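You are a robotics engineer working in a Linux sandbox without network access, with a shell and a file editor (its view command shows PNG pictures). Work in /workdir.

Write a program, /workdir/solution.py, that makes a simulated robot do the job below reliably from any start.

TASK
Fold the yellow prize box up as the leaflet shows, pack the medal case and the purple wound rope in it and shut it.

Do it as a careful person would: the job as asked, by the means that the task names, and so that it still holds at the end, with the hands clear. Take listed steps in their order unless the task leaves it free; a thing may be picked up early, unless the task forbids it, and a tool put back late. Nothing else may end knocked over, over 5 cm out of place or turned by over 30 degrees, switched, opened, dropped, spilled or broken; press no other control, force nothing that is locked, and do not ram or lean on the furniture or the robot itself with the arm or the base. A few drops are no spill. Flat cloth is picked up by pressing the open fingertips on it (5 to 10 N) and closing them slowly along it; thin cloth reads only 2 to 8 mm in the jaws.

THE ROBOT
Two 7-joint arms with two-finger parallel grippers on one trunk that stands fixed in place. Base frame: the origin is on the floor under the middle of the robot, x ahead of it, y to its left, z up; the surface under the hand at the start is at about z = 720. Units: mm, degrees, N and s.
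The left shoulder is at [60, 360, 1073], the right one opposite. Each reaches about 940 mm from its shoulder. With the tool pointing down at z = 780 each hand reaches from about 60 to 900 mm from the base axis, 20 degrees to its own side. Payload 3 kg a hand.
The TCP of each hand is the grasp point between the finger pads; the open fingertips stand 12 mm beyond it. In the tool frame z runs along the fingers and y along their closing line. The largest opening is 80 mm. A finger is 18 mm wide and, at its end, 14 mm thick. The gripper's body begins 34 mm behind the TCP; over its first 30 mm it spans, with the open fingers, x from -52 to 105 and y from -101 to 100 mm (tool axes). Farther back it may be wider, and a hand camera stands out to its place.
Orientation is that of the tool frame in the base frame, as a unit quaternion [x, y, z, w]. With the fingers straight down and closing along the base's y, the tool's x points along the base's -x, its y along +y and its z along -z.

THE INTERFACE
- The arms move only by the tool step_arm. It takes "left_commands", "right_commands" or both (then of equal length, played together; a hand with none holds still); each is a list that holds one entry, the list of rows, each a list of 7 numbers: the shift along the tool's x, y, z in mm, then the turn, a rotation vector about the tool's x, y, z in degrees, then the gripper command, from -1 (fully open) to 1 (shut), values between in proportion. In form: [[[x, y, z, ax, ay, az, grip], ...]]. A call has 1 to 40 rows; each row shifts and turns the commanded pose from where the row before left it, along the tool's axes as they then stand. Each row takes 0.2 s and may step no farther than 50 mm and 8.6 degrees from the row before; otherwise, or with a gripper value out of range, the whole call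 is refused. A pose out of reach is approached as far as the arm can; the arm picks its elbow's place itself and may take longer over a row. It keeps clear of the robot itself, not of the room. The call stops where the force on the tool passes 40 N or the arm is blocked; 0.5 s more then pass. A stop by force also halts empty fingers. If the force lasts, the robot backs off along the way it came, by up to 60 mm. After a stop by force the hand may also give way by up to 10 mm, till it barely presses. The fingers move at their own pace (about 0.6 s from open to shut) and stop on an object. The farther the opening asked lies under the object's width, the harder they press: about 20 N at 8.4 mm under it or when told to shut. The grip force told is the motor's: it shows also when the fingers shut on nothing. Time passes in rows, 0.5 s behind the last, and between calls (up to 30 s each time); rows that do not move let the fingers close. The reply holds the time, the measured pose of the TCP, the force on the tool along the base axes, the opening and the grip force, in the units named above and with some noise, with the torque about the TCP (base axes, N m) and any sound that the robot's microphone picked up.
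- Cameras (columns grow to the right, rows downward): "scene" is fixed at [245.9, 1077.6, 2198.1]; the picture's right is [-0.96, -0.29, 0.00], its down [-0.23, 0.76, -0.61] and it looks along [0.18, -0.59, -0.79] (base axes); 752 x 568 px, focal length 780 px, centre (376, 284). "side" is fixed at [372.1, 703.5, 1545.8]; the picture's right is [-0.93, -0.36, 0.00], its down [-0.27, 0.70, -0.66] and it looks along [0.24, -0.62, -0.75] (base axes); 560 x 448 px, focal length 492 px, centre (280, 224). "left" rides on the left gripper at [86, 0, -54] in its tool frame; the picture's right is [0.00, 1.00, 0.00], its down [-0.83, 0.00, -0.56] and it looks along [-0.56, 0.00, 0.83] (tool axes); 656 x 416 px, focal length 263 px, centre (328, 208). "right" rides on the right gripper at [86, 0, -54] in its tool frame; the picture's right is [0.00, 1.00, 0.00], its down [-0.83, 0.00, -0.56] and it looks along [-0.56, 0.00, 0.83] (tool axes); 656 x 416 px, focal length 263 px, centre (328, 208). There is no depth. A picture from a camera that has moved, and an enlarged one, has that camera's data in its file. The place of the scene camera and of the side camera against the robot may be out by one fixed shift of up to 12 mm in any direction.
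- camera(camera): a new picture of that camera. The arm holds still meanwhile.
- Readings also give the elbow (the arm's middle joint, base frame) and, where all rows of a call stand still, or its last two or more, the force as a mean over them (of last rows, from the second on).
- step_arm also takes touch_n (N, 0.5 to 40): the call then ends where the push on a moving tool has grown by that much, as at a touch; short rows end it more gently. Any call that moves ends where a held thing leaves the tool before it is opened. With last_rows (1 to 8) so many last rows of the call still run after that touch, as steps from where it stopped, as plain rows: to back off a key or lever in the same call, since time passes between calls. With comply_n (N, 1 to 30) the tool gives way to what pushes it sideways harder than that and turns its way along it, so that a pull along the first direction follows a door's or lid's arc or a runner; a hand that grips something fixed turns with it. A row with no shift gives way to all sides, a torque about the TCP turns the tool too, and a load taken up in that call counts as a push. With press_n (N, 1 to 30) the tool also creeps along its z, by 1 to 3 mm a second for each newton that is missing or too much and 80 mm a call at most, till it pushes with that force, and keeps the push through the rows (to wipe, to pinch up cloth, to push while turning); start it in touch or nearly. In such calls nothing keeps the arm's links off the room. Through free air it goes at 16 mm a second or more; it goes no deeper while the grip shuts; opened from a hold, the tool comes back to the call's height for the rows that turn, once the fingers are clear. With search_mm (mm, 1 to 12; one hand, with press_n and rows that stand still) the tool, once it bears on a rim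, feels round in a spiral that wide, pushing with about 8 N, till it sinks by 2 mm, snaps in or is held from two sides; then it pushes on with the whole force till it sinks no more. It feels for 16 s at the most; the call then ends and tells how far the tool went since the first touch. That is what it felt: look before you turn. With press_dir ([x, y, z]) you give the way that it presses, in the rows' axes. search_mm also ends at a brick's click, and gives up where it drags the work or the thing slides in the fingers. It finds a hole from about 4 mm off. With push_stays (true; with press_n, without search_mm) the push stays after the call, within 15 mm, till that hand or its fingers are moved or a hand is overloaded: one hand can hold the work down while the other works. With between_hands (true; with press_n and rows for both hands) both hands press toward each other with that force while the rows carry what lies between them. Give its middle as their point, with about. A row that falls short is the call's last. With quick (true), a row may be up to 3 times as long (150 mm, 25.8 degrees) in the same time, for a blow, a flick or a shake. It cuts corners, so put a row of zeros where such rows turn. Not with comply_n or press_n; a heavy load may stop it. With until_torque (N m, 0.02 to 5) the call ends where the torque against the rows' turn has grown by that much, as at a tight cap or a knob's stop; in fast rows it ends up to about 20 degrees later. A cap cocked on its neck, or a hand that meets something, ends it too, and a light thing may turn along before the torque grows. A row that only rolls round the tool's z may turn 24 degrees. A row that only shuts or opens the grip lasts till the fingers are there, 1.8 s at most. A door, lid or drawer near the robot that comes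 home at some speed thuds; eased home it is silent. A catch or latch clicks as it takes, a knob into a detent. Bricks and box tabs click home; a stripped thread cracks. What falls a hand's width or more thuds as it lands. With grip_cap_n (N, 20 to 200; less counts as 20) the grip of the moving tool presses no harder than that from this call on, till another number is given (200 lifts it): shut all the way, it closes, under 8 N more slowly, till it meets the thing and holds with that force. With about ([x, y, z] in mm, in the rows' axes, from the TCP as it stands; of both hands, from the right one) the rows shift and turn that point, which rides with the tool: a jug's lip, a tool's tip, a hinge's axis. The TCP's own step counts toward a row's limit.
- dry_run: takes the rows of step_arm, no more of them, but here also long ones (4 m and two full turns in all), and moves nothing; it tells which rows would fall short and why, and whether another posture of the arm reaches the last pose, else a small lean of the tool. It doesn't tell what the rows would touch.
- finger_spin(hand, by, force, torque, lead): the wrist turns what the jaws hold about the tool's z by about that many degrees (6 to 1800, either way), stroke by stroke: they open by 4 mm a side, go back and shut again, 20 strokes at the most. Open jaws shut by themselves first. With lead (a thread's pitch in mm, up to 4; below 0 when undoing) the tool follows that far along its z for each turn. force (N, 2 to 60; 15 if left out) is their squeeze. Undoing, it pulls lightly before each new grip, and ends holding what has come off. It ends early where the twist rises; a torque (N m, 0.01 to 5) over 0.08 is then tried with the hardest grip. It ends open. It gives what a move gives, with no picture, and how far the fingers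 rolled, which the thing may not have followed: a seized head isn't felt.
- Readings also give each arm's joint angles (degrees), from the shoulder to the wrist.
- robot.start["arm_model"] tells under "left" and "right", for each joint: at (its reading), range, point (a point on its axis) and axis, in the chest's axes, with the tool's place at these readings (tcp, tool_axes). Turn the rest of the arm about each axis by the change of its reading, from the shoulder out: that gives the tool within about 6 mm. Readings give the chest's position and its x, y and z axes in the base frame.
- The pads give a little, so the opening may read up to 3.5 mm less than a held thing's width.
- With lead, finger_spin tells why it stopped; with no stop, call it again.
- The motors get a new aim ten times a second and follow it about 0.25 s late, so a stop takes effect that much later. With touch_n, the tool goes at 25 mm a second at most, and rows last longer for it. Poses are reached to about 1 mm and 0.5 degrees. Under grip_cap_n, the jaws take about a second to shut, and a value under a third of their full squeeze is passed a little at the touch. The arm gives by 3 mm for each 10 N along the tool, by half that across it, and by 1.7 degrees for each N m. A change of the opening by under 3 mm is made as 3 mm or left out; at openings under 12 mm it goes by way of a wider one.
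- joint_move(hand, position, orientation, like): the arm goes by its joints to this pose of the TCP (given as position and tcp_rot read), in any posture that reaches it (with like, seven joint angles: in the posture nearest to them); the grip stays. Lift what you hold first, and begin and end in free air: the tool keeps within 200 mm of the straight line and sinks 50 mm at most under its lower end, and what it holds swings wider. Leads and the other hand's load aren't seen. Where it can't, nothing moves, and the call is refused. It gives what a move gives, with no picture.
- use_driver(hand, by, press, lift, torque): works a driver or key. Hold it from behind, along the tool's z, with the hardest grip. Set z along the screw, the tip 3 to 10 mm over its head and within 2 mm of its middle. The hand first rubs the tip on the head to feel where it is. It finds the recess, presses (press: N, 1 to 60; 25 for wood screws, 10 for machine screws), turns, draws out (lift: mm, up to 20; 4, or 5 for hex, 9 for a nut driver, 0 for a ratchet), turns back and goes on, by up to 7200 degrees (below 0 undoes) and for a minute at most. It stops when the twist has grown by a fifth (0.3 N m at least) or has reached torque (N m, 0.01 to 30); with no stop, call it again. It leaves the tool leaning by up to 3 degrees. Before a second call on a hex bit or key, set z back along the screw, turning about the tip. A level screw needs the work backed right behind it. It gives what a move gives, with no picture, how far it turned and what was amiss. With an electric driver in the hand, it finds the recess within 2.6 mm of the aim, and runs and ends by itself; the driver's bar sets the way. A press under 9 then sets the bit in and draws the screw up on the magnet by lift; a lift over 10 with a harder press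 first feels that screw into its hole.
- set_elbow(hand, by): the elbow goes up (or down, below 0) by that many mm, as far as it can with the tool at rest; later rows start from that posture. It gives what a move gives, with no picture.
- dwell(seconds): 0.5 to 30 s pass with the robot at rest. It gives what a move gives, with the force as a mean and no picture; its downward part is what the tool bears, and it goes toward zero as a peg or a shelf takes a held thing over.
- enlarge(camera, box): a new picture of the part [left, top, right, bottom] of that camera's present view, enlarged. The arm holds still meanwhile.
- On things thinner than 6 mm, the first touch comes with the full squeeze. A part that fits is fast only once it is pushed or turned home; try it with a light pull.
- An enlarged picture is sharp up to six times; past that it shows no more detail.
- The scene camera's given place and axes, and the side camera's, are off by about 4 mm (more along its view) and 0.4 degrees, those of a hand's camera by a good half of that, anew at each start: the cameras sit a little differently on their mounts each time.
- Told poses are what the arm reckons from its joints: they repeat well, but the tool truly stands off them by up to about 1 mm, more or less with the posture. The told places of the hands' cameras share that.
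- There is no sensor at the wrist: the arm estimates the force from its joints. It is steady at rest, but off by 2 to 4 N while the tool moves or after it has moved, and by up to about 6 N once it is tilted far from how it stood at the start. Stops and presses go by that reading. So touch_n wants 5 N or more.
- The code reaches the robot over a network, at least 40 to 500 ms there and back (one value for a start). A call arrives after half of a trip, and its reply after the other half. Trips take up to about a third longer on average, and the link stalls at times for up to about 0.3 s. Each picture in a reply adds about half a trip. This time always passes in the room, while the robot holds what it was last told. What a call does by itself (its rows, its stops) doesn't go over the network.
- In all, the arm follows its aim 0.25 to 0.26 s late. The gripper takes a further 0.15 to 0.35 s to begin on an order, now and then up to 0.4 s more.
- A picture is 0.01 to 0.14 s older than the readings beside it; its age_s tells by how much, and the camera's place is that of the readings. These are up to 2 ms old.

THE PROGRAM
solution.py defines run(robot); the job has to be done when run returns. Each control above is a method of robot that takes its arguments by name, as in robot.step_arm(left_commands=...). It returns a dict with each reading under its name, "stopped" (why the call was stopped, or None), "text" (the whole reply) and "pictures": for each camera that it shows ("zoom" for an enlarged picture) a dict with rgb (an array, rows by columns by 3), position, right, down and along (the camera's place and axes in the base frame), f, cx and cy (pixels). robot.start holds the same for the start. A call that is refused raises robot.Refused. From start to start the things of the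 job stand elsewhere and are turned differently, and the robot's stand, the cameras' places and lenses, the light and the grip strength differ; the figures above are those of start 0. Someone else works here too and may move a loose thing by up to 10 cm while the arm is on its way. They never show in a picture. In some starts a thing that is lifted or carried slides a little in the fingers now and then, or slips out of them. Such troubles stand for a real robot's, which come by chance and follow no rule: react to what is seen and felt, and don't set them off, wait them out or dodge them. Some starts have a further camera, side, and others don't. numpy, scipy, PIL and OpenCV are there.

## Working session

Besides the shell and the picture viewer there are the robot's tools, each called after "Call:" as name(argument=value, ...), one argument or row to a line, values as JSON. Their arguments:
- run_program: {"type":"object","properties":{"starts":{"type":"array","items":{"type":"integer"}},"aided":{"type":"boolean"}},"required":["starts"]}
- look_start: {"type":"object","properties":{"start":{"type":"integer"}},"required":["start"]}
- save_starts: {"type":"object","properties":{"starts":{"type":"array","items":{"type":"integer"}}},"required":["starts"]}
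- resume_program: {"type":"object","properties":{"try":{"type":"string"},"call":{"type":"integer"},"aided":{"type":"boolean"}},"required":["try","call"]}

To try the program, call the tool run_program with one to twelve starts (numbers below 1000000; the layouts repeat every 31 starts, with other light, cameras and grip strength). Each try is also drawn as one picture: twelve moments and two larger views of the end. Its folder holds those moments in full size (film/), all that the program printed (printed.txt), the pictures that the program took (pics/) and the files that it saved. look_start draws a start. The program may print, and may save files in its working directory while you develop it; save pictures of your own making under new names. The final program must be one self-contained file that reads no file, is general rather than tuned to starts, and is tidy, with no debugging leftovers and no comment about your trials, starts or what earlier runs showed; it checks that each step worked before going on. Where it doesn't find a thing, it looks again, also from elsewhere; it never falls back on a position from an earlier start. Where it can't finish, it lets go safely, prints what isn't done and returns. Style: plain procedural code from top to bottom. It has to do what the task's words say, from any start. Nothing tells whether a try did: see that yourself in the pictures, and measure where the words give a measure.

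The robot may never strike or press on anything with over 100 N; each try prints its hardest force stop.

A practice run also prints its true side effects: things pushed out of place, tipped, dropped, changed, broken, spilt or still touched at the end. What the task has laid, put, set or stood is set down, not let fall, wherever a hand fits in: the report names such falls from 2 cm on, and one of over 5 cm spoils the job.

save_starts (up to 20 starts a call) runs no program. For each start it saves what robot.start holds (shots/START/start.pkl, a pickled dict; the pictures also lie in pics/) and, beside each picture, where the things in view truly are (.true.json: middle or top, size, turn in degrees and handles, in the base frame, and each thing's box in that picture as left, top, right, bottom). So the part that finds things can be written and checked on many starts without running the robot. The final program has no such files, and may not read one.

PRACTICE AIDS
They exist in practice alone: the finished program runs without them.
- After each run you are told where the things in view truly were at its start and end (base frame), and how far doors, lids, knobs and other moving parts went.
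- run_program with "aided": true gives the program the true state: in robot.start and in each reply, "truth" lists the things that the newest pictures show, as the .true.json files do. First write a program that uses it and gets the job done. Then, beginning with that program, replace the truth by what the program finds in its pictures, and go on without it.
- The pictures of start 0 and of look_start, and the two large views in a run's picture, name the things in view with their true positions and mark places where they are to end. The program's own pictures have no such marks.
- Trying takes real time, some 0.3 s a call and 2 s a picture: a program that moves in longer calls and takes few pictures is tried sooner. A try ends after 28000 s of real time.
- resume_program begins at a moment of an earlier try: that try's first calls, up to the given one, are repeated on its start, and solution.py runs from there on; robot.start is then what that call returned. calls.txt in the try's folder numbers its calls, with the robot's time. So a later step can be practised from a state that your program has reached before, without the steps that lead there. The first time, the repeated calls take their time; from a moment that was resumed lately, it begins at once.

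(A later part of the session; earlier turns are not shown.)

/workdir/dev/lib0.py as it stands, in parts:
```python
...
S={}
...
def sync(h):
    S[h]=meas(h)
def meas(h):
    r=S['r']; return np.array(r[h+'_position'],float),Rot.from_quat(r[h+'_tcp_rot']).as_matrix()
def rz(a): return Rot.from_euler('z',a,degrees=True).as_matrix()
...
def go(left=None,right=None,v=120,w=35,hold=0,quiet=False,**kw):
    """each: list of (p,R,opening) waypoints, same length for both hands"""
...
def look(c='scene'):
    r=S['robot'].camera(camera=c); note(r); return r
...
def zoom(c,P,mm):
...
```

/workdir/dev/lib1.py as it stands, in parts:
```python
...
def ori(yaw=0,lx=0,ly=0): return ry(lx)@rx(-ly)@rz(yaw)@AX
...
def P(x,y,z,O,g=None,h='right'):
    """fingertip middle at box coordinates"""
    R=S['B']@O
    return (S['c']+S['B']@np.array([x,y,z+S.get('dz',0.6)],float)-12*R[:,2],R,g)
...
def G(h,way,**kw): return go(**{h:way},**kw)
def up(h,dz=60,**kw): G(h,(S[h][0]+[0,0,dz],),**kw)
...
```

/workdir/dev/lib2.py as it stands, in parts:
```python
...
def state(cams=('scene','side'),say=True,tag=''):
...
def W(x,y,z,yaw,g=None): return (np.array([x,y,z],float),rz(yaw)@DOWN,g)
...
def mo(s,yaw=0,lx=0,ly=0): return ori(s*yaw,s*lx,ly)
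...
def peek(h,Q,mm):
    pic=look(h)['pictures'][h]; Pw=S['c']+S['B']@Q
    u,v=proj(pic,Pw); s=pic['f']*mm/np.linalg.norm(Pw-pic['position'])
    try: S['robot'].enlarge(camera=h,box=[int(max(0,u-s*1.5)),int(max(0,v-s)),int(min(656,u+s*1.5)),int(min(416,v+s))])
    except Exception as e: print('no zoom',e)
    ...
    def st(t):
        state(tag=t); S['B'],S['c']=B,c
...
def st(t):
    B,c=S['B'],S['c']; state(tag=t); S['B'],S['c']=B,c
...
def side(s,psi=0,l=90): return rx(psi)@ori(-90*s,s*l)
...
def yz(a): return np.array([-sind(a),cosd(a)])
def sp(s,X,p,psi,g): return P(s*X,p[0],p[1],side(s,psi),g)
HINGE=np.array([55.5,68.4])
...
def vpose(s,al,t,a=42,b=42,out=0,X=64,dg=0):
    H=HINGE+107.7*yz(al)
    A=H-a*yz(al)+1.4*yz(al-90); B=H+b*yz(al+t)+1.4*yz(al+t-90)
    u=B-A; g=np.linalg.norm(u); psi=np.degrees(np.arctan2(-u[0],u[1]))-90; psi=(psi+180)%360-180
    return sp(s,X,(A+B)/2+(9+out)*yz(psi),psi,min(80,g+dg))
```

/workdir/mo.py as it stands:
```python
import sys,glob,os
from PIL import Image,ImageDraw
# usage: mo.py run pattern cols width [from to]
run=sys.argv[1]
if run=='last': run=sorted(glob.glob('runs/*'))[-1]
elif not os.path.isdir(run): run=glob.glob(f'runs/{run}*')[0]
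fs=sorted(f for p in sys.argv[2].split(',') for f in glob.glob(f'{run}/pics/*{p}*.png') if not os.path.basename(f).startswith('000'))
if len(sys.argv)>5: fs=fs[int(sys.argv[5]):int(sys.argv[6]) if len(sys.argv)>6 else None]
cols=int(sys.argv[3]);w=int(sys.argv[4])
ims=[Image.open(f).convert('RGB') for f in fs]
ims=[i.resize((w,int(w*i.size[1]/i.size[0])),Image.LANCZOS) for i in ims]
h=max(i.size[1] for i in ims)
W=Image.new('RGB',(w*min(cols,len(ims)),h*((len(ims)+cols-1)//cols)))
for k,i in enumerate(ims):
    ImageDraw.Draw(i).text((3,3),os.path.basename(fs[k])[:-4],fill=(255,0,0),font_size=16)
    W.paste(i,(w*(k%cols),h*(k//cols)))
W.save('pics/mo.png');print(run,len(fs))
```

Call:
resume_program(
  try="runs/083_start18",
  call=395,
  aided=true,
)

```text
start 18: the program ran to its end; ended at 635 s after 28 calls; force stops 0; side effects: prize box lid is still touched; prize box flap is still touched; prize box right roll is still touched; prize box front is still touched; prize box left side is still touched; picture: runs/085_start18/film.png
truly, at the start (base frame, mm): yellow prize box middle [506.0, 49.0, 721.0], turned -82.0 degrees; medal case middle [592.0, -296.0, 728.0], turned 169.0 degrees; yellow prize box inside top [510.0, 50.0, 723.0], turned -82.0 degrees; purple wound rope middle [644.0, 465.0, 736.0], turned -83.0 degrees; yellow prize box right inner wall middle [534.0, -159.0, 721.0], turned to 0.0 degrees (shut 90.0, open 0.0); yellow prize box right wall top middle [529.0, -123.0, 721.0], turned to 0.0 degrees (shut 90.0, open 0.0); yellow prize box right outer wall middle [524.0, -86.0, 721.0], turned to -0.0 degrees (shut 90.0, open 0.0); yellow prize box right front ear middle [436.0, -86.0, 721.0], turned to -0.0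 degrees (shut 90.0, open 0.0); yellow prize box right back ear middle [609.0, -63.0, 721.0], turned to 0.0 degrees (shut 90.0, open 0.0); yellow prize box left inner wall middle [479.0, 258.0, 721.0], turned to 0.0 degrees (shut 90.0, open 0.0); yellow prize box left wall top middle [484.0, 222.0, 721.0], turned to 0.0 degrees (shut 90.0, open 0.0); yellow prize box right lid wing middle [696.0, -43.0, 721.0], turned to 0.0 degrees (shut 90.0, open 0.0); yellow prize box left back ear middle [577.0, 184.0, 721.0], turned to 0.0 degrees (shut 90.0, open 0.0); yellow prize box left outer wall middle [488.0, 185.0, 721.0], turned to -0.0 degrees (shut 90.0, open 0.0); yellow prize box front wall middle [418.0, 38.0, 721.0], turned to 0.0 degrees (shut 90.0, open 0.0); yellow prize box left lid wing middle [666.0, 188.0, 721.0], turned to 0.0 degrees (shut 90.0, open 0.0)
truly, at the end (base frame, mm): yellow prize box middle [539.0, 16.0, 721.0], turned -91.0 degrees; medal case middle [592.0, -296.0, 728.0], turned 169.0 degrees; yellow prize box inside top [543.0, 16.0, 723.0], turned -91.0 degrees; purple wound rope middle [644.0, 465.0, 736.0], turned -83.0 degrees; yellow prize box right wall top middle [537.0, -83.0, 788.0], turned to 94.2 degrees (shut 90.0, open 0.0); yellow prize box right lid wing middle [532.0, -74.0, 794.0], turned to 93.1 degrees (shut 90.0, open 0.0); yellow prize box left lid wing middle [536.0, 107.0, 794.0], turned to 93.7 degrees (shut 90.0, open 0.0); yellow prize box right outer wall middle [536.0, -87.0, 755.0], turned to 90.4 degrees (shut 90.0, open 0.0); yellow prize box right inner wall middle [537.0, -80.0, 755.0], turned to 86.2 degrees (shut 90.0, open 0.0); yellow prize box left wall top middle [541.0, 116.0, 788.0], turned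 to 91.7 degrees (shut 90.0, open 0.0); yellow prize box right front ear middle [506.0, -83.0, 754.0], turned to 90.0 degrees (shut 90.0, open 0.0); yellow prize box right back ear middle [567.0, -85.0, 753.0], turned to 90.0 degrees (shut 90.0, open 0.0); yellow prize box left front ear middle [511.0, 117.0, 754.0], turned to 89.5 degrees (shut 90.0, open 0.0); yellow prize box left inner wall middle [541.0, 112.0, 755.0], turned to 87.7 degrees (shut 90.0, open 0.0); yellow prize box left outer wall middle [542.0, 120.0, 755.0], turned to 89.6 degrees (shut 90.0, open 0.0); yellow prize box tuck flap middle [498.0, 17.0, 812.0], turned to 116.7 degrees (shut 90.0, open 0.0)
truly, parts that move: yellow prize box right inner wall turns from 90 (shut) to 0 (open) degrees: 0 at the start, 0 to 86.2 on the way, 86.2 at the end; yellow prize box right wall top turns from 90 (shut) to 0 (open) degrees: 0 at the start, 0 to 94.2 on the way, 94.2 at the end; yellow prize box right outer wall turns from 90 (shut) to 0 (open) degrees: -0 at the start, -0 to 90.4 on the way, 90.4 at the end; yellow prize box right front ear turns from 90 (shut) to 0 (open) degrees: -0 at the start, -0 to 90 on the way, 90 at the end; yellow prize box right back ear turns from 90 (shut) to 0 (open) degrees: 0 at the start, 0 to 90 on the way, 90 at the end; yellow prize box left inner wall turns from 90 (shut) to 0 (open) degrees: 0 at the start, 0 to 87.7 on the way, 87.7 at the end; yellow prize box left wall top turns from 90 (shut) to 0 (open) degrees: 0 at the start, 0 to 91.7 on the way, 91.7 at the end; yellow prize box right lid wing turns from 90 (shut) to 0 (open) degrees: 0 at the start, 0 to 93.1 on the way, 93.1 at the end
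 [] t=605 box [538.9  16. ] -91.4 tilt 0 back=90 bearR=90 fearR=90 front=90 innerR=86 lid=1 outerR=90 topL=92 topR=94 tuck=43 wingL=94 wingR=93
  q left [-9.8, 30.6, 7.3, 122.6, 83.7, 89.0, 27.4] [290.0, 389.2, 1303.1]
  q left [-3.7, 37.4, 11.6, 115.4, 90.5, 81.9, 95.1] [316.9, 359.9, 1274.7]
t=614.6 L [-64.7  49.1 175. ] e=[-0.7  0.2  0.9] a=0.5 F=[0.7 1.7 0.4] w=79.8 | 
 [in] t=615 box [538.9  16.1] -91.4 tilt 0 back=90 bearR=90 fearR=90 front=90 innerR=86 lid=2 outerR=90 topL=92 topR=94 tuck=42 wingL=94 wingR=93
t=618.9 L [-64.2  27.8 164.3] e=[-0.2 -0.4  0.4] a=0.4 F=[-1.4  0.8  4.7] w=69.2 | 
 [(9, 74)] t=619 box [538.8  16.1] -91.3 tilt 0 back=91 bearR=90 fearR=90 front=90 innerR=86 lid=10 outerR=90 topL=92 topR=94 tuck=70 wingL=94 wingR=93
t=622.5 L [-63.8  17.6 153.5] e=[ 0.2 -0.6  0.6] a=0.5 F=[ 0.2 -0.2  5.1] w=56.9 | 
 [(15, 98)] t=622 box [538.9  16.1] -91.2 tilt 0 back?=91 bearR=90 fearR=90 front?=90 innerL=88 innerR=86 lid=15 outerL=90 outerR=90 topL=92 topR=94 tuck=96 wingL=94 wingR=93
t=626.1 L [-63.4  11.7 144.7] e=[ 0.6 -0.3  1.2] a=0.3 F=[-0.2  0.8  5.3] w=46.8 | 
 [(21, 116)] t=626 box [538.9  16.1] -91.2 tilt 0 back?=91 bearR=90 fearR=90 front?=90 innerL=88 innerR=86 lid=19 outerL=90 outerR=90 topL=92 topR=94 tuck=116 wingL=94 wingR=93
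t=628.9 L [-63.7 -10.  126.8] e=[0.3 0.1 1.5] a=0.3 F=[-1.7  0.2  5.8] w=46.8 | 
 [40] t=629 box [538.9  16.1] -91.2 tilt 0 back?=91 bearR=90 fearR=90 front?=90 innerL=88 innerR=86 lid=37 outerL=90 outerR=90 topL=92 topR=94 tuck=117 wingL=94 wingR=93
t=631.1 L [-63.6 -18.9 114.3] e=[0.4 0.1 1.3] a=0.6 F=[-0.4 -0.5  6.2] w=46.8 | 
 [50] t=631 box [539.   16.1] -91.4 tilt 0 back?=91 bearR=90 fearL=90 fearR=90 front?=90 innerL=88 innerR=86 lid=47 outerL?=90 outerR=90 topL=92 topR=94 tuck=117 wingL=94 wingR=93
  CARD -6 left carr+ outerL 5 of 6
t=633.6 L [-63.3 -28.2  98.4] e=[ 0.7 -0.2  6.3] a=0.9 F=[-3.6 -3.1 23.5] w=46.0 | 
 [65] t=634 box [539.   16.1] -91.3 tilt 0 back?=91 bearR=90 fearL=90 fearR=90 front?=90 innerL=88 innerR=86 lid?=47 outerL=90 outerR=90 topL=92 topR=94 tuck=117 wingL=94 wingR=93
```

```bash
cd /workdir; cat runs/085_start18/calls.txt | tail -28 | head -8| tr '\n' ';'; cat >> dev/lib2.py <<'E'
def lidpose(s,al,psi,g,a=42,X=64):
    A=HINGE+(107.7-a)*yz(al)+1.4*yz(al-90)
    return sp(s,X,A+g/2*yz(psi+90)+9*yz(psi),psi,g)
E
cat > dev/e33.py <<'E'
def job(robot):
    state(); S['leftg']=80; S['rightg']=70; s=-1; h='left'
    S['A'].update(back=90,front=90); S['moving']=['lid','tuck','wingL','wingR']
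    V=lambda *a,**k:vpose(s,*a,b=34,**k)
    G(h,V(1,43),v=30)
    G(h,[V(*x) for x in zip(np.linspace(3,21,10),np.linspace(50,113,10))],v=15,w=10,hold=3); st('squeezed')
    G(h,[V(x,113) for x in range(25,66,5)],v=40,w=20,hold=1); st(65)
    p,R,g=V(65,113); psi=np.degrees(np.arctan2(-(S['B'].T@R)[1,0],(S['B'].T@R)[2,0])); print(psi,g)
    G(h,[lidpose(s,65+k,psi-k*3,g+k*6) for k in (1,2,3,4,5)],v=15,hold=3); st('opened')
    G(h,[lidpose(s,a,0,80) for a in (72,75,80)],v=30); st(80)
    G(h,[lidpose(s,a,0,80) for a in (85,88)],v=20,hold=5); st(88)
    up(h,60); st('free')
    zoom('scene',S['c']+[0,0,100],200)
E
./m dev/e33.py
```

```text
396 605.2 s camera;397 605.4 s camera;398 607.6 s step_arm;399 610.3 s joint_move;400 613.5 s step_arm;401 614.6 s step_arm;402 614.8 s camera;403 615.0 s camera;
```

Call:
resume_program(
  try="runs/085_start18",
  call=400,
  aided=true,
)

```text
start 18: the program ran to its end; ended at 639 s after 23 calls; force stops 0; side effects: prize box right roll is still touched; picture: runs/086_start18/film.png
truly, at the start (base frame, mm): yellow prize box middle [506.0, 49.0, 721.0], turned -82.0 degrees; medal case middle [592.0, -296.0, 728.0], turned 169.0 degrees; yellow prize box inside top [510.0, 50.0, 723.0], turned -82.0 degrees; purple wound rope middle [644.0, 465.0, 736.0], turned -83.0 degrees; yellow prize box right inner wall middle [534.0, -159.0, 721.0], turned to 0.0 degrees (shut 90.0, open 0.0); yellow prize box right wall top middle [529.0, -123.0, 721.0], turned to 0.0 degrees (shut 90.0, open 0.0); yellow prize box right outer wall middle [524.0, -86.0, 721.0], turned to -0.0 degrees (shut 90.0, open 0.0); yellow prize box right front ear middle [436.0, -86.0, 721.0], turned to -0.0 degrees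 (shut 90.0, open 0.0); yellow prize box right back ear middle [609.0, -63.0, 721.0], turned to 0.0 degrees (shut 90.0, open 0.0); yellow prize box left inner wall middle [479.0, 258.0, 721.0], turned to 0.0 degrees (shut 90.0, open 0.0); yellow prize box left wall top middle [484.0, 222.0, 721.0], turned to 0.0 degrees (shut 90.0, open 0.0); yellow prize box right lid wing middle [696.0, -43.0, 721.0], turned to 0.0 degrees (shut 90.0, open 0.0); yellow prize box left back ear middle [577.0, 184.0, 721.0], turned to 0.0 degrees (shut 90.0, open 0.0); yellow prize box left outer wall middle [488.0, 185.0, 721.0], turned to -0.0 degrees (shut 90.0, open 0.0); yellow prize box front wall middle [418.0, 38.0, 721.0], turned to 0.0 degrees (shut 90.0, open 0.0); yellow prize box left lid wing middle [666.0, 188.0, 721.0], turned to 0.0 degrees (shut 90.0, open 0.0)
truly, at the end (base frame, mm): yellow prize box middle [538.0, 16.0, 721.0], turned -91.0 degrees; medal case middle [592.0, -296.0, 728.0], turned 169.0 degrees; yellow prize box inside top [542.0, 16.0, 723.0], turned -91.0 degrees; purple wound rope middle [644.0, 465.0, 736.0], turned -83.0 degrees; yellow prize box right wall top middle [536.0, -83.0, 788.0], turned to 94.2 degrees (shut 90.0, open 0.0); yellow prize box right lid wing middle [536.0, -74.0, 765.0], turned to 93.1 degrees (shut 90.0, open 0.0); yellow prize box right outer wall middle [536.0, -87.0, 755.0], turned to 90.4 degrees (shut 90.0, open 0.0); yellow prize box right inner wall middle [536.0, -80.0, 755.0], turned to 86.1 degrees (shut 90.0, open 0.0); yellow prize box right front ear middle [505.0, -83.0, 754.0], turned to 90.0 degrees (shut 90.0, open 0.0); yellow prize box right back ear middle [567.0, -84.0, 753.0], turned to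 90.0 degrees (shut 90.0, open 0.0); yellow prize box left wall top middle [540.0, 117.0, 788.0], turned to 91.5 degrees (shut 90.0, open 0.0); yellow prize box left lid wing middle [539.0, 107.0, 765.0], turned to 93.6 degrees (shut 90.0, open 0.0); yellow prize box lid middle [538.0, 16.0, 790.0], turned to 87.3 degrees (shut 90.0, open 0.0); yellow prize box left front ear middle [509.0, 117.0, 754.0], turned to 89.5 degrees (shut 90.0, open 0.0); yellow prize box left inner wall middle [540.0, 113.0, 755.0], turned to 87.9 degrees (shut 90.0, open 0.0); yellow prize box left outer wall middle [540.0, 120.0, 755.0], turned to 89.6 degrees (shut 90.0, open 0.0)
truly, parts that move: yellow prize box right inner wall turns from 90 (shut) to 0 (open) degrees: 0 at the start, 0 to 86.2 on the way, 86.1 at the end; yellow prize box right wall top turns from 90 (shut) to 0 (open) degrees: 0 at the start, 0 to 94.2 on the way, 94.2 at the end; yellow prize box right outer wall turns from 90 (shut) to 0 (open) degrees: -0 at the start, -0 to 90.4 on the way, 90.4 at the end; yellow prize box right front ear turns from 90 (shut) to 0 (open) degrees: -0 at the start, -0 to 90 on the way, 90 at the end; yellow prize box right back ear turns from 90 (shut) to 0 (open) degrees: 0 at the start, 0 to 90 on the way, 90 at the end; yellow prize box left inner wall turns from 90 (shut) to 0 (open) degrees: 0 at the start, 0 to 87.9 on the way, 87.9 at the end; yellow prize box left wall top turns from 90 (shut) to 0 (open) degrees: 0 at the start, 0 to 91.7 on the way, 91.5 at the end; yellow prize box right lid wing turns from 90 (shut) to 0 (open) degrees: 0 at the start, 0 to 93.1 on the way, 93.1 at the end
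 [] t=614 box [538.9  16.1] -91.4 tilt 0 back=90 bearR=90 fearR=90 front=90 innerR=86 lid=2 outerR=90 topL=92 topR=94 tuck=42 wingL=94 wingR=93
t=615.7 L [-63.9  52.  170.8] e=[ 0.1  0.1 -0.1] a=0.2 F=[-0.6  1.7  1.7] w=71.0 | 
t=623.2 L [-63.7  15.2 147.9] e=[ 0.3 -0.4  1.2] a=0.2 F=[-1.1  0.1  6. ] w=44.7 | 
 [squeezed] t=623 box [538.9  16.1] -91.2 tilt 0 back?=90 bearR=90 fearR=90 front?=90 innerL=88 innerR=86 lid=20 outerL=90 outerR=90 topL=92 topR=94 tuck=112 wingL=94 wingR=93
  CARD -4 left body fearL 16 of 17
t=628.0 L [-63.4 -27.9  96.9] e=[ 0.6 -0.4 -0.1] a=0.2 F=[ 0.9 -0.8  4.3] w=45.0 | 
 [65] t=628 box [539.   16.1] -91.3 tilt 0 back?=90 bearR=90 fearL=90 fearR=90 front?=90 innerL=88 innerR=86 lid?=20 outerL=90 outerR=90 topL=92 topR=94 tuck=113 wingL=94 wingR=93
22.932828357141187 44.78177079876355
t=631.9 L [-64.1 -43.2  94.9] e=[-0.1  0.8 -1. ] a=0.7 F=[-0.5  3.9  3.2] w=74.9 | 
 [opened] t=632 box [538.1  16.4] -91.1 tilt 0 back?=90 bearR=90 fearL=90 fearR=90 front?=90 innerL=88 innerR=86 lid?=20 outerL=90 outerR=90 topL=92 topR=94 tuck=104 wingL=94 wingR=93
  CARD 3 left body bearL 3 of 4
t=633.9 L [-63.7 -48.2  89.5] e=[ 0.3  0.7 -0.7] a=0.5 F=[-0.3  4.3  3.3] w=80.1 | 
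 [80] t=634 box [538.1  16.4] -91.1 tilt 0 back?=90 bearR=90 fearL=90 fearR=90 front?=90 innerL=88 innerR=86 lid?=20 outerL=90 outerR=90 topL=92 topR=94 tuck=99 wingL=94 wingR=93
  CARD 1 left carr- topL 2 of 3
t=636.6 L [-64.  -49.4  80.3] e=[ 0.   0.6 -0.8] a=0.5 F=[-0.9  1.1  5.9] w=80.1 | 
 [88] t=637 box [538.   16.4] -91.1 tilt 0 back?=90 bearR=90 fearL=90 fearR=90 front?=90 innerL=88 innerR=86 lid?=20 outerL=90 outerR=90 topL=92 topR=94 tuck=92 wingL=94 wingR=93
t=638.4 L [-64.2 -50.3 140. ] e=[-0.2 -0.3 -1.1] a=0.5 F=[-0.7  0.1 -0.4] w=80.1 | 
 [free] t=638 box [538.   16.4] -91.1 tilt 0 back?=90 bearR=90 fearL=90 fearR=90 front?=90 innerL=88 innerR=86 lid=87 outerL=90 outerR=90 topL=92 topR=94 tuck?=92 wingL=94 wingR=93
```

```bash
cd /workdir; cat runs/086_start18/calls.txt | tail -4 | tr '\n' ';'; cat > dev/e34.py <<'E'
def job(robot):
    state(); S['leftg']=80; S['rightg']=70; s=-1; h='left'; S['check']=0
    G('right',[P(97,-6,92,side(1,0,86)),P(200,-6,110,side(1,0,86))],quiet=True); sync('right'); state(tag='holder off')
    O=ori(0,-15)
    G(h,[P(-60,-45,140,ori(90,-45),0),P(0,-40,110,ori(90,-15),0),P(0,-40,82,ori(90,-15),0)],quiet=True); sync(h)
    G(h,P(0,-40,60,ori(90,-15),0)+(8,),touch_n=9,hold=0); state(tag='pressed')
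    G(h,(None,),hold=15); state(tag='held')
    G(h,[P(0,-40,110,ori(90,-15),0),P(-200,-40,200,ori(90,-15),0)],quiet=True); state(tag='free')
    for k in range(2):
        robot.dwell(seconds=30); state(tag='wait')
    zoom('scene',S['c']+[0,0,50],130)
E
./m dev/e34.py
```

```text
420 638.5 s camera;421 638.8 s camera;422 639.0 s camera;423 639.3 s enlarge;
```

Call:
resume_program(
  try="runs/086_start18",
  call=421,
  aided=true,
)

```text
start 18: the program ran to its end; ended at 720 s after 23 calls; force stops 0; side effects: none; picture: runs/087_start18/film.png
truly, at the start (base frame, mm): yellow prize box middle [506.0, 49.0, 721.0], turned -82.0 degrees; medal case middle [592.0, -296.0, 728.0], turned 169.0 degrees; yellow prize box inside top [510.0, 50.0, 723.0], turned -82.0 degrees; purple wound rope middle [644.0, 465.0, 736.0], turned -83.0 degrees; yellow prize box right inner wall middle [534.0, -159.0, 721.0], turned to 0.0 degrees (shut 90.0, open 0.0); yellow prize box right wall top middle [529.0, -123.0, 721.0], turned to 0.0 degrees (shut 90.0, open 0.0); yellow prize box right outer wall middle [524.0, -86.0, 721.0], turned to -0.0 degrees (shut 90.0, open 0.0); yellow prize box right front ear middle [436.0, -86.0, 721.0], turned to -0.0 degrees (shut 90.0, open 0.0); yellow prize box right back ear middle [609.0, -63.0, 721.0], turned to 0.0 degrees (shut 90.0, open 0.0); yellow prize box left inner wall middle [479.0, 258.0, 721.0], turned to 0.0 degrees (shut 90.0, open 0.0); yellow prize box left wall top middle [484.0, 222.0, 721.0], turned to 0.0 degrees (shut 90.0, open 0.0); yellow prize box right lid wing middle [696.0, -43.0, 721.0], turned to 0.0 degrees (shut 90.0, open 0.0); yellow prize box left back ear middle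 [577.0, 184.0, 721.0], turned to 0.0 degrees (shut 90.0, open 0.0); yellow prize box left outer wall middle [488.0, 185.0, 721.0], turned to -0.0 degrees (shut 90.0, open 0.0); yellow prize box front wall middle [418.0, 38.0, 721.0], turned to 0.0 degrees (shut 90.0, open 0.0); yellow prize box left lid wing middle [666.0, 188.0, 721.0], turned to 0.0 degrees (shut 90.0, open 0.0)
truly, at the end (base frame, mm): yellow prize box middle [538.0, 17.0, 721.0], turned -91.0 degrees; medal case middle [592.0, -296.0, 728.0], turned 169.0 degrees; purple wound rope middle [644.0, 465.0, 736.0], turned -83.0 degrees; yellow prize box right wall top middle [536.0, -83.0, 788.0], turned to 93.2 degrees (shut 90.0, open 0.0); yellow prize box right outer wall middle [536.0, -86.0, 755.0], turned to 89.6 degrees (shut 90.0, open 0.0); yellow prize box right front ear middle [505.0, -82.0, 754.0], turned to 89.5 degrees (shut 90.0, open 0.0); yellow prize box right inner wall middle [536.0, -79.0, 755.0], turned to 86.2 degrees (shut 90.0, open 0.0); yellow prize box right lid wing middle [538.0, -73.0, 761.0], turned to 93.1 degrees (shut 90.0, open 0.0); yellow prize box right back ear middle [567.0, -83.0, 753.0], turned to 89.5 degrees (shut 90.0, open 0.0); yellow prize box left wall top middle [540.0, 118.0, 788.0], turned to 91.5 degrees (shut 90.0, open 0.0); yellow prize box left outer wall middle [540.0, 121.0, 755.0], turned to 89.6 degrees (shut 90.0, open 0.0); yellow prize box left lid wing middle [541.0, 108.0, 761.0], turned to 93.6 degrees (shut 90.0, open 0.0); yellow prize box left inner wall middle [540.0, 114.0, 755.0], turned to 87.9 degrees (shut 90.0, open 0.0); yellow prize box lid middle [538.0, 17.0, 786.0], turned to 91.5 degrees (shut 90.0, open 0.0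); yellow prize box tuck flap middle [485.0, 18.0, 754.0], turned to 88.1 degrees (shut 90.0, open 0.0); yellow prize box front wall middle [482.0, 18.0, 755.0], turned to 89.4 degrees (shut 90.0, open 0.0)
truly, parts that move: yellow prize box right inner wall turns from 90 (shut) to 0 (open) degrees: 0 at the start, 0 to 86.2 on the way, 86.2 at the end; yellow prize box right wall top turns from 90 (shut) to 0 (open) degrees: 0 at the start, 0 to 94.2 on the way, 93.2 at the end; yellow prize box right outer wall turns from 90 (shut) to 0 (open) degrees: -0 at the start, -0 to 90.4 on the way, 89.6 at the end; yellow prize box right front ear turns from 90 (shut) to 0 (open) degrees: -0 at the start, -0 to 90 on the way, 89.5 at the end; yellow prize box right back ear turns from 90 (shut) to 0 (open) degrees: 0 at the start, 0 to 90 on the way, 89.5 at the end; yellow prize box left inner wall turns from 90 (shut) to 0 (open) degrees: 0 at the start, 0 to 87.9 on the way, 87.9 at the end; yellow prize box left wall top turns from 90 (shut) to 0 (open) degrees: 0 at the start, 0 to 91.7 on the way, 91.5 at the end; yellow prize box right lid wing turns from 90 (shut) to 0 (open) degrees: 0 at the start, 0 to 93.1 on the way, 93.1 at the end
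 [] t=639 box [538.   16.4] -91.1 tilt 0 bearR=90 fearL=90 fearR=90 innerL=88 innerR=86 lid=87 outerL=90 outerR=90 topL=92 topR=94 wingL=94 wingR=93
 [holder off] t=642 box [538.2  16.5] -91.1 tilt 0 bearR?=90 fearL=90 fearR=90 front=89 innerL=88 innerR=86 lid=87 outerL=90 outerR=90 topL=92 topR=93 tuck=92 wingL=94 wingR?=93
   >> stopped in row 11 (left hand): the force on the tool changed by as much as was asked; the commanded pose now lies on the row's line, as far along as t
t=648.4 L [ -1.1 -39.2  68.7] e=[-1.1  0.8  8.7] a=0.3 F=[-2.4  0.1  2.1] w=0.0 | 
 [pressed] t=648 box [538.1  17.2] -91.1 tilt 0 back=91 bearR?=90 fearL=90 fearR=90 front=89 innerL=88 innerR=86 lid=92 outerL?=90 outerR?=90 topL=92 topR=93 tuck=88 wingL=94 wingR=93
t=652.8 L [ -0.1 -39.1  68.8] e=[0.2 0.  0.1] a=0.2 F=[-2.3  0.5  1.6] w=0.0 | 
 [held] t=653 box [538.1  17.2] -91.1 tilt 0 back=91 bearR?=90 fearL=90 fearR=90 front=89 innerL=88 innerR=86 lid=92 outerL?=90 outerR?=90 topL=92 topR=93 tuck=88 wingL=94 wingR=93
 [free] t=656 box [538.   17.4] -91.1 tilt 0 back?=91 bearR=90 fearL=90 fearR=90 front?=89 innerL=88 innerR=86 lid=92 outerL=90 outerR=90 topL=92 topR=93 tuck?=88 wingL=94 wingR=93
 [wait] t=656 box [538.   17.4] -91.1 tilt 0 back?=91 bearR=90 fearL=90 fearR=90 front?=89 innerL=88 innerR=86 lid=92 outerL=90 outerR=90 topL=92 topR=93 tuck?=88 wingL=94 wingR=93
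 [wait] t=656 box [538.   17.4] -91.1 tilt 0 back?=91 bearR=90 fearL=90 fearR=90 front?=89 innerL=88 innerR=86 lid=92 outerL=90 outerR=90 topL=92 topR=93 tuck?=88 wingL=94 wingR=93
```

```bash
cd /workdir; python3 - <<'E'
from PIL import Image
import glob
f=sorted(glob.glob('runs/087_start18/pics/*zoom.png'))[-1]
Image.open(f).save('pics/mo.png')
E
python3 - <<'E'
import json,numpy as np
from PIL import Image
for n in ('005','009'):
    d=json.load(open(f'/workdir/runs/080_start18/pics/{n}_zoom.json')); print(d, Image.open(f'/workdir/runs/080_start18/pics/{n}_zoom.png').size)
E
```

```text
{'position': [540.1, 454.6, 914.3], 'right': [-0.1224, 0.9925, -0.0028], 'down': [0.8209, 0.1027, 0.5617], 'along': [0.5578, 0.0665, -0.8274], 'f': 614.6, 'cx': 335.0, 'cy': 250.1, 'age_s': 0.039} (656, 416)
{'position': [499.5, 453.8, 844.2], 'right': [-0.1226, 0.9925, -0.0026], 'down': [0.8208, 0.1028, 0.5618], 'along': [0.5578, 0.0668, -0.8273], 'f': 538.9, 'cx': 349.5, 'cy': 22.5, 'age_s': 0.035} (656, 416)
```

View /workdir/pics/mo.png

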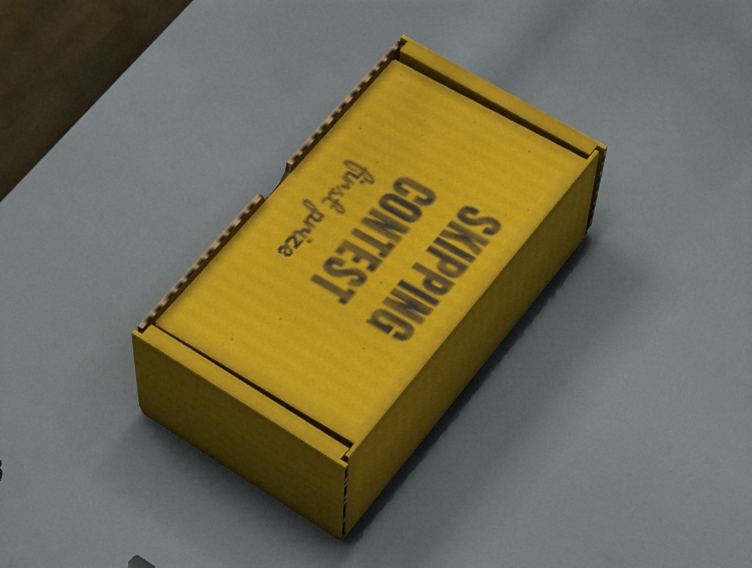

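```bash
cd /workdir; python3 - <<'E'
import json,numpy as np,cv2
from PIL import Image,ImageDraw
c=np.array([644.,465,0]);a=np.radians(-83);u=np.array([np.cos(a),np.sin(a),0]);v=np.array([-np.sin(a),np.cos(a),0])
outs=[]
for n,z in (('005',751),('009',751),('005',738)):
    d=json.load(open(f'runs/080_start18/pics/{n}_zoom.json'));im=np.array(Image.open(f'runs/080_start18/pics/{n}_zoom.png').convert('RGB'))
    X,Y=np.meshgrid(np.arange(-45,45,.25),np.arange(90,-90,-.25))
    P=c+X[...,None]*u+Y[...,None]*v+[0,0,z]-d['position'];w=P@d['along']
    o=cv2.remap(im,(d['cx']+d['f']*(P@d['right'])/w).astype('f4'),(d['cy']+d['f']*(P@d['down'])/w).astype('f4'),1)
    o=Image.fromarray(o);D=ImageDraw.Draw(o)
    for y in range(-80,81,10): D.line([(0,(90-y)*4),(25,(90-y)*4)],fill='red');D.text((28,(90-y)*4-5),str(y),fill='red')
    outs.append(np.array(o))
Image.fromarray(np.hstack(outs)).save('pics/mo.png')
E
```

```text
(no output)
```

View /workdir/pics/mo.png

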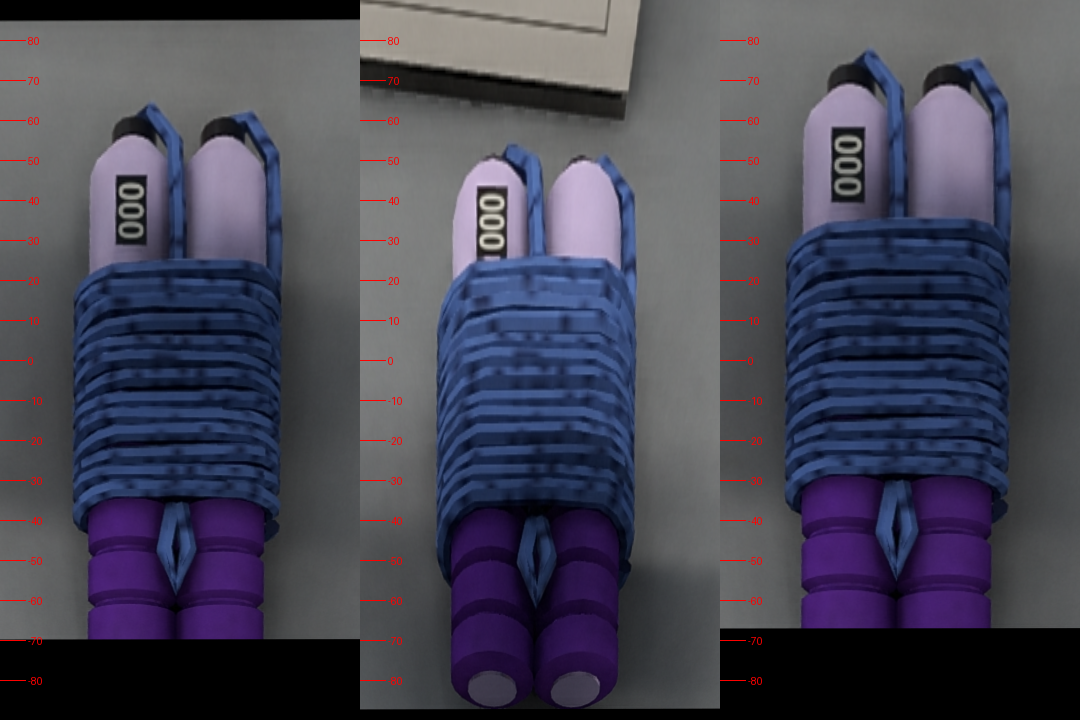

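```bash
cd /workdir; cat > dev/e35.py <<'E'
def near(a,lo): return (a-lo)%180+lo
def job(robot):
    state(); S['rightg']=30; S['A'].update(innerL=90,bearL=90,fearL=90)
    m=S['truth']['medal case']; r=S['truth']['purple wound rope']; print(m,r)
    c=m['centre']; a=near(m['yaw']+90,-100)
    go(left=P(-250,-20,150,ori(0),80),right=[P(100,-20,130,ori(0),80),W(c[0],c[1],820,a,80)],quiet=True); sync('right')
    pic=look('right')
    G('right',W(c[0],c[1],738,a,70)); G('right',(None,None,0),hold=5,grip_cap_n=200)
    G('right',[W(c[0],c[1],830,a),P(0,-8,98,ori(0)),P(0,-8,30,ori(0))],quiet=True)
    G('right',P(0,-8,5,ori(0))+(10,),touch_n=6); state(tag='low'); print(S['truth'].get('medal case'))
    G('right',(None,None,70),hold=4); G('right',[P(0,-8,100,ori(0)),P(250,-20,150,ori(0))],quiet=True); state(); print(S['truth'].get('medal case'))
    c=np.array(r['centre'])+rz(r['yaw'])@[0,-5,0]; a=near(r['yaw'],-95)
    G('left',[W(c[0],c[1],850,a,80),W(c[0],c[1],772,a,80)]); sync('left')
    G('left',W(c[0],c[1],745,a,80)+(8,),touch_n=5); print(meas('left')[0])
    G('left',(S['left'][0]+[0,0,1],),v=10)
    G('left',(None,None,0),hold=6,grip_cap_n=200); print(S['r']['left_grasp_force'])
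    up('left',20,v=40); state(); print(S['truth'].get('purple wound rope')); peek('left',S['B'].T@(S['left'][0]-S['c']),70)
    G('left',[W(c[0],c[1],850,a),P(0,-8,118,ori(0)),P(0,-8,56,ori(0))]); state(); print(S['truth'].get('purple wound rope'))
    G('left',P(0,-8,30,ori(0))+(10,),touch_n=6)
    G('left',(None,None,80),hold=4); G('left',[P(0,-8,100,ori(0)),P(0,-40,160,ori(0))],quiet=True); look('left'); state(); print(S['truth'].get('purple wound rope'))
E
./m dev/e35.py
```

```text
(no output)
```

Call:
resume_program(
  try="runs/081_start18",
  call=344,
  aided=true,
)

```text
start 18: the program ran to its end; ended at 580 s after 32 calls; force stops 0; side effects: none; picture: runs/088_start18/film.png
truly, at the start (base frame, mm): yellow prize box middle [506.0, 49.0, 721.0], turned -82.0 degrees; medal case middle [592.0, -296.0, 728.0], turned 169.0 degrees; yellow prize box inside top [510.0, 50.0, 723.0], turned -82.0 degrees; purple wound rope middle [644.0, 465.0, 736.0], turned -83.0 degrees; yellow prize box right inner wall middle [534.0, -159.0, 721.0], turned to 0.0 degrees (shut 90.0, open 0.0); yellow prize box right wall top middle [529.0, -123.0, 721.0], turned to 0.0 degrees (shut 90.0, open 0.0); yellow prize box right outer wall middle [524.0, -86.0, 721.0], turned to -0.0 degrees (shut 90.0, open 0.0); yellow prize box right front ear middle [436.0, -86.0, 721.0], turned to -0.0 degrees (shut 90.0, open 0.0); yellow prize box right back ear middle [609.0, -63.0, 721.0], turned to 0.0 degrees (shut 90.0, open 0.0); yellow prize box left inner wall middle [479.0, 258.0, 721.0], turned to 0.0 degrees (shut 90.0, open 0.0); yellow prize box left wall top middle [484.0, 222.0, 721.0], turned to 0.0 degrees (shut 90.0, open 0.0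); yellow prize box right lid wing middle [696.0, -43.0, 721.0], turned to 0.0 degrees (shut 90.0, open 0.0); yellow prize box left back ear middle [577.0, 184.0, 721.0], turned to 0.0 degrees (shut 90.0, open 0.0); yellow prize box left outer wall middle [488.0, 185.0, 721.0], turned to -0.0 degrees (shut 90.0, open 0.0); yellow prize box front wall middle [418.0, 38.0, 721.0], turned to 0.0 degrees (shut 90.0, open 0.0); yellow prize box left lid wing middle [666.0, 188.0, 721.0], turned to 0.0 degrees (shut 90.0, open 0.0)
truly, at the end (base frame, mm): yellow prize box middle [544.0, 33.0, 721.0], turned -93.0 degrees; medal case middle [531.0, -5.0, 731.0], turned 81.0 degrees; yellow prize box inside top [548.0, 33.0, 723.0], turned -93.0 degrees; purple wound rope middle [531.0, 55.0, 749.0], turned -1.0 degrees; yellow prize box tuck flap middle [598.0, 31.0, 926.0], turned to 0.1 degrees (shut 90.0, open 0.0); yellow prize box lid middle [599.0, 30.0, 842.0], turned to 0.9 degrees (shut 90.0, open 0.0); yellow prize box right lid wing middle [593.0, -86.0, 842.0], turned to -0.6 degrees (shut 90.0, open 0.0); yellow prize box front wall middle [489.0, 36.0, 755.0], turned to 89.4 degrees (shut 90.0, open 0.0); yellow prize box left wall top middle [550.0, 134.0, 789.0], turned to 85.1 degrees (shut 90.0, open 0.0); yellow prize box right wall top middle [539.0, -67.0, 789.0], turned to 90.2 degrees (shut 90.0, open 0.0); yellow prize box left lid wing middle [606.0, 147.0, 842.0], turned to -0.3 degrees (shut 90.0, open 0.0); yellow prize box back wall middle [600.0, 30.0, 755.0], turned to 89.8 degrees (shut 90.0, open 0.0); yellow prize box left inner wall middle [550.0, 130.0, 756.0], turned to 94.3 degrees (shut 90.0, open 0.0); yellow prize box right inner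 wall middle [539.0, -63.0, 756.0], turned to 89.2 degrees (shut 90.0, open 0.0); yellow prize box right outer wall middle [539.0, -70.0, 755.0], turned to 89.6 degrees (shut 90.0, open 0.0); yellow prize box left outer wall middle [550.0, 137.0, 755.0], turned to 89.6 degrees (shut 90.0, open 0.0)
truly, parts that move: yellow prize box right inner wall turns from 90 (shut) to 0 (open) degrees: 0 at the start, 0 to 89.2 on the way, 89.2 at the end; yellow prize box right wall top turns from 90 (shut) to 0 (open) degrees: 0 at the start, 0 to 91.4 on the way, 90.2 at the end; yellow prize box right outer wall turns from 90 (shut) to 0 (open) degrees: -0 at the start, -0 to 89.6 on the way, 89.6 at the end; yellow prize box right front ear turns from 90 (shut) to 0 (open) degrees: -0 at the start, -0 to 89.5 on the way, 89.5 at the end; yellow prize box right back ear turns from 90 (shut) to 0 (open) degrees: 0 at the start, 0 to 0 on the way, 0 at the end; yellow prize box left inner wall turns from 90 (shut) to 0 (open) degrees: 0 at the start, 0 to 94.3 on the way, 94.3 at the end; yellow prize box left wall top turns from 90 (shut) to 0 (open) degrees: 0 at the start, 0 to 85.2 on the way, 85.1 at the end; yellow prize box right lid wing turns from 90 (shut) to 0 (open) degrees: 0 at the start, -0.6 to 0.1 on the way, -0.6 at the end
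case', 'centre': [530.0, 16.0, 747.0], 'size': [52.0, 70.0, 17.0], 'yaw': 89.0, 'tilt': 1, 'foot_top_z': [738.0, 756.0]}
  CARD -4 right carr- innerR 0 of 1
t=550.9 R [ 37.4 -11.6  23.8] e=[0. 0. 0.] a=0.5 F=[-1.3  0.7 -0.3] w=70.2 | 
 [] t=555 box [539.7  51.3] -86.4 tilt 0 back=89 bearL?=90 fearL=90 fearR?=90 front=89 innerL=94 innerR?=89 outerL=90 outerR=90 topL=85 topR=90 wingR=-1
{'name': 'medal case', 'centre': [530.0, 14.0, 731.0], 'size': [52.0, 70.0, 17.0], 'yaw': 89.0, 'tilt': 0, 'foot_top_z': [723.0, 740.0]}
t=558.9 L [-405.9  125.3   39. ] e=[ 0.2  0.5 -0.4] a=0.3 F=[-0.7 -0.3 -1.6] w=80.1 | 
   >> stopped in row 9 (left hand): the force on the tool changed by as much as was asked; the commanded pose now lies on the row's line, as far along as th
t=561.5 L [-405.9  125.    27.9] e=[ 0.2  0.3 15.5] a=0.3 F=[-2.   0.6  0.3] w=80.1 | 
[639.3 464.2 760.5]
t=562.4 L [-406.   124.8   28.7] e=[-0.1 -0.2 -0.2] a=0.2 F=[-2.3  0.7 -0.9] w=80.1 | 
t=564.8 L [-406.   124.9   29. ] e=[-0.1 -0.1  0.1] a=0.5 F=[-1.8  0.1 -0.2] w=60.3 | 
44.6
t=566.1 L [-406.   124.6   48.6] e=[-0.1 -0.4 -0.3] a=0.4 F=[-1.1  1.1 -3.2] w=60.3 | 
 [] t=566 box [539.7  51.2] -86.4 tilt 0 back=89 bearL?=90 fearL?=90 fearR?=90 front=89 innerL?=94 innerR=89 outerL=90 outerR=90 topL=85 topR=90 wingR=-1
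{'name': 'purple wound rope', 'centre': [645.0, 465.0, 756.0], 'size': [57.0, 144.0, 33.0], 'yaw': -83.0, 'tilt': 0, 'foot_top_z': [739.0, 773.0]}
  CARD -10 left block tuck 16 of 24
t=572.7 L [ -0.3 -10.4  52.2] e=[-0.3 -2.4 -3.8] a=0.9 F=[-1.2  0.2  0. ] w=60.3 | 
 [] t=573 box [544.3  33.3] -93.1 tilt 0 back=90 bearL?=90 fearL?=90 fearR?=90 front=89 innerL?=94 innerR=89 lid=1 outerL=90 outerR=90 topL=85 topR=90 wingR=-1
{'name': 'purple wound rope', 'centre': [528.0, 56.0, 760.0], 'size': [57.0, 144.0, 33.0], 'yaw': 3.0, 'tilt': 0, 'foot_top_z': [743.0, 777.0]}
   >> stopped in row 6 (left hand): the force on the tool changed by as much as was asked; the commanded pose now lies on the row's line, as far along as th
t=575.2 L [-12.9 -14.2  48.5] e=[-12.9  -6.3  18.5] a=4.5 F=[-2.   0.2  0.4] w=60.3 | 
t=577.2 L [-14.  -15.1  47.9] e=[-1.1 -0.9 -0.6] a=0.2 F=[-1.5  0.3  0.6] w=80.1 | 
 [] t=579 box [544.4  33.4] -93.1 tilt 0 back=90 bearL?=90 fearL?=90 fearR?=90 front=89 innerL=94 innerR=89 lid=1 outerL=90 outerR=90 topL=85 topR=90 wingR=-1
{'name': 'purple wound rope', 'centre': [531.0, 55.0, 749.0], 'size': [57.0, 144.0, 33.0], 'yaw': -1.0, 'tilt': 14, 'foot_top_z': [715.0, 782.0]}
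```

```bash
cd /workdir; head -14 runs/088_start18/printed.txt | cut -c1-330; python3 mo.py last left,right 3 500
```

```text
 [] t=532 box [538.3  16.1] -90.9 tilt 0 back=89 fearR=90 front=89 innerL=94 innerR=89 outerL=90 outerR=90 topL=85 topR=90
{'name': 'medal case', 'centre': [592.0, -296.0, 728.0], 'size': [52.0, 70.0, 17.0], 'yaw': 169.0, 'tilt': 0, 'foot_top_z': [720.0, 737.0]} {'name': 'purple wound rope', 'centre': [644.0, 465.0, 736.0], 'size': [57.0, 144.0, 33.0], 'yaw': -83.0, 'tilt': 0, 'foot_top_z': [720.0, 753.0]}
t=539.2 R [310.3  57.9   5.2] e=[-0.9 -0.4 -0.2] a=0.5 F=[1.4 1.  0. ] w=68.9 | 
t=541.5 R [310.3  57.8   5.2] e=[-0.9 -0.5 -0.2] a=0.6 F=[-0.5  0.4  0.1] w=51.2 | 
  CARD -11 right block wingR 12 of 21
  CARD -7 right body innerL 12 of 13
   >> stopped in row 5 (right hand): the force on the tool changed by as much as was asked; the commanded pose now lies on the row's line, as far along as t
t=548.2 R [-0.5 -7.7 23.8] e=[-0.5  0.4 18.8] a=0.4 F=[ 0.4  0.5 -0.3] w=51.2 | 
 [low] t=548 box [540.   54.8] -86.5 tilt 0 back=89 bearL?=90 fearL=90 fearR?=90 front=89 innerL=94 innerR?=89 outerL=90 outerR=90 topL=85 topR=90 wingR=-1
{'name': 'medal case', 'centre': [530.0, 16.0, 747.0], 'size': [52.0, 70.0, 17.0], 'yaw': 89.0, 'tilt': 1, 'foot_top_z': [738.0, 756.0]}
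  CARD -4 right carr- innerR 0 of 1
t=550.9 R [ 37.4 -11.6  23.8] e=[0. 0. 0.] a=0.5 F=[-1.3  0.7 -0.3] w=70.2 | 
 [] t=555 box [539.7  51.3] -86.4 tilt 0 back=89 bearL?=90 fearL=90 fearR?=90 front=89 innerL=94 innerR?=89 outerL=90 outerR=90 topL=85 topR=90 wingR=-1
{'name': 'medal case', 'centre': [530.0, 14.0, 731.0], 'size': [52.0, 70.0, 17.0], 'yaw': 89.0, 'tilt': 0, 'foot_top_z': [723.0, 740.0]}
runs/088_start18 3
```

```bash
cd /workdir; cat > dev/e36.py <<'E'
def near(a,lo): return (a-lo)%180+lo
def job(robot):
    S['check']=0; state(say=False)
    def find(n,h):
        look(h); return S['truth'][n]
    def rep(t,h): print(t,S['r'][h+'_gripper_width'],end='; ')
    S['lax']=1
    r=S['truth']['purple wound rope']; c=r['centre']; a=near(r['yaw'],-95)
    G('left',W(c[0],c[1],850,a,80),quiet=True); r=find('purple wound rope','left')
    c=np.array(r['centre'])+rz(r['yaw'])@[0,-5,0]; a=near(r['yaw'],-95)
    G('left',[W(c[0],c[1],800,a,80),W(c[0],c[1],768,a,80)],quiet=True)
    G('left',W(c[0],c[1],745,a,80)+(8,),touch_n=5,quiet=True)
    G('left',(None,None,0),hold=6,grip_cap_n=200,quiet=True); rep('rope','left')
    for k in range(2):
        G('left',[W(c[0],c[1],850,a),W(480,150,850,0)],quiet=True); rep('mid','left'); print(find('purple wound rope','left')['centre'],end=' ')
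        G('left',[W(c[0],c[1],850,a)],quiet=True); rep('back','left')
    G('left',W(c[0],c[1],763,a),quiet=True);G('left',(None,None,80),hold=4,quiet=True); up('left',150,quiet=True)
    m=S['truth']['medal case']; c=m['centre']; a=near(m['yaw']+90,-100)
    G('right',W(c[0],c[1],820,a,80),quiet=True); m=find('medal case','right'); c=m['centre']; a=near(m['yaw']+90,-100)
    G('right',[W(c[0],c[1],780,a,80),W(c[0],c[1],739,a,80)],quiet=True); G('right',(None,None,0),hold=5,grip_cap_n=200,quiet=True); rep('medal','right')
    for k in range(2):
        G('right',[W(c[0],c[1],830,a),W(480,-100,830,0)],quiet=True); rep('mid','right'); print(find('medal case','right')['centre'],end=' ')
        G('right',[W(c[0],c[1],830,a)],quiet=True); rep('back','right')
    G('right',W(c[0],c[1],741,a),quiet=True);G('right',(None,None,80),hold=4,quiet=True); up('right',100,quiet=True)
E
./m dev/e36.py
```

```text
(no output)
```

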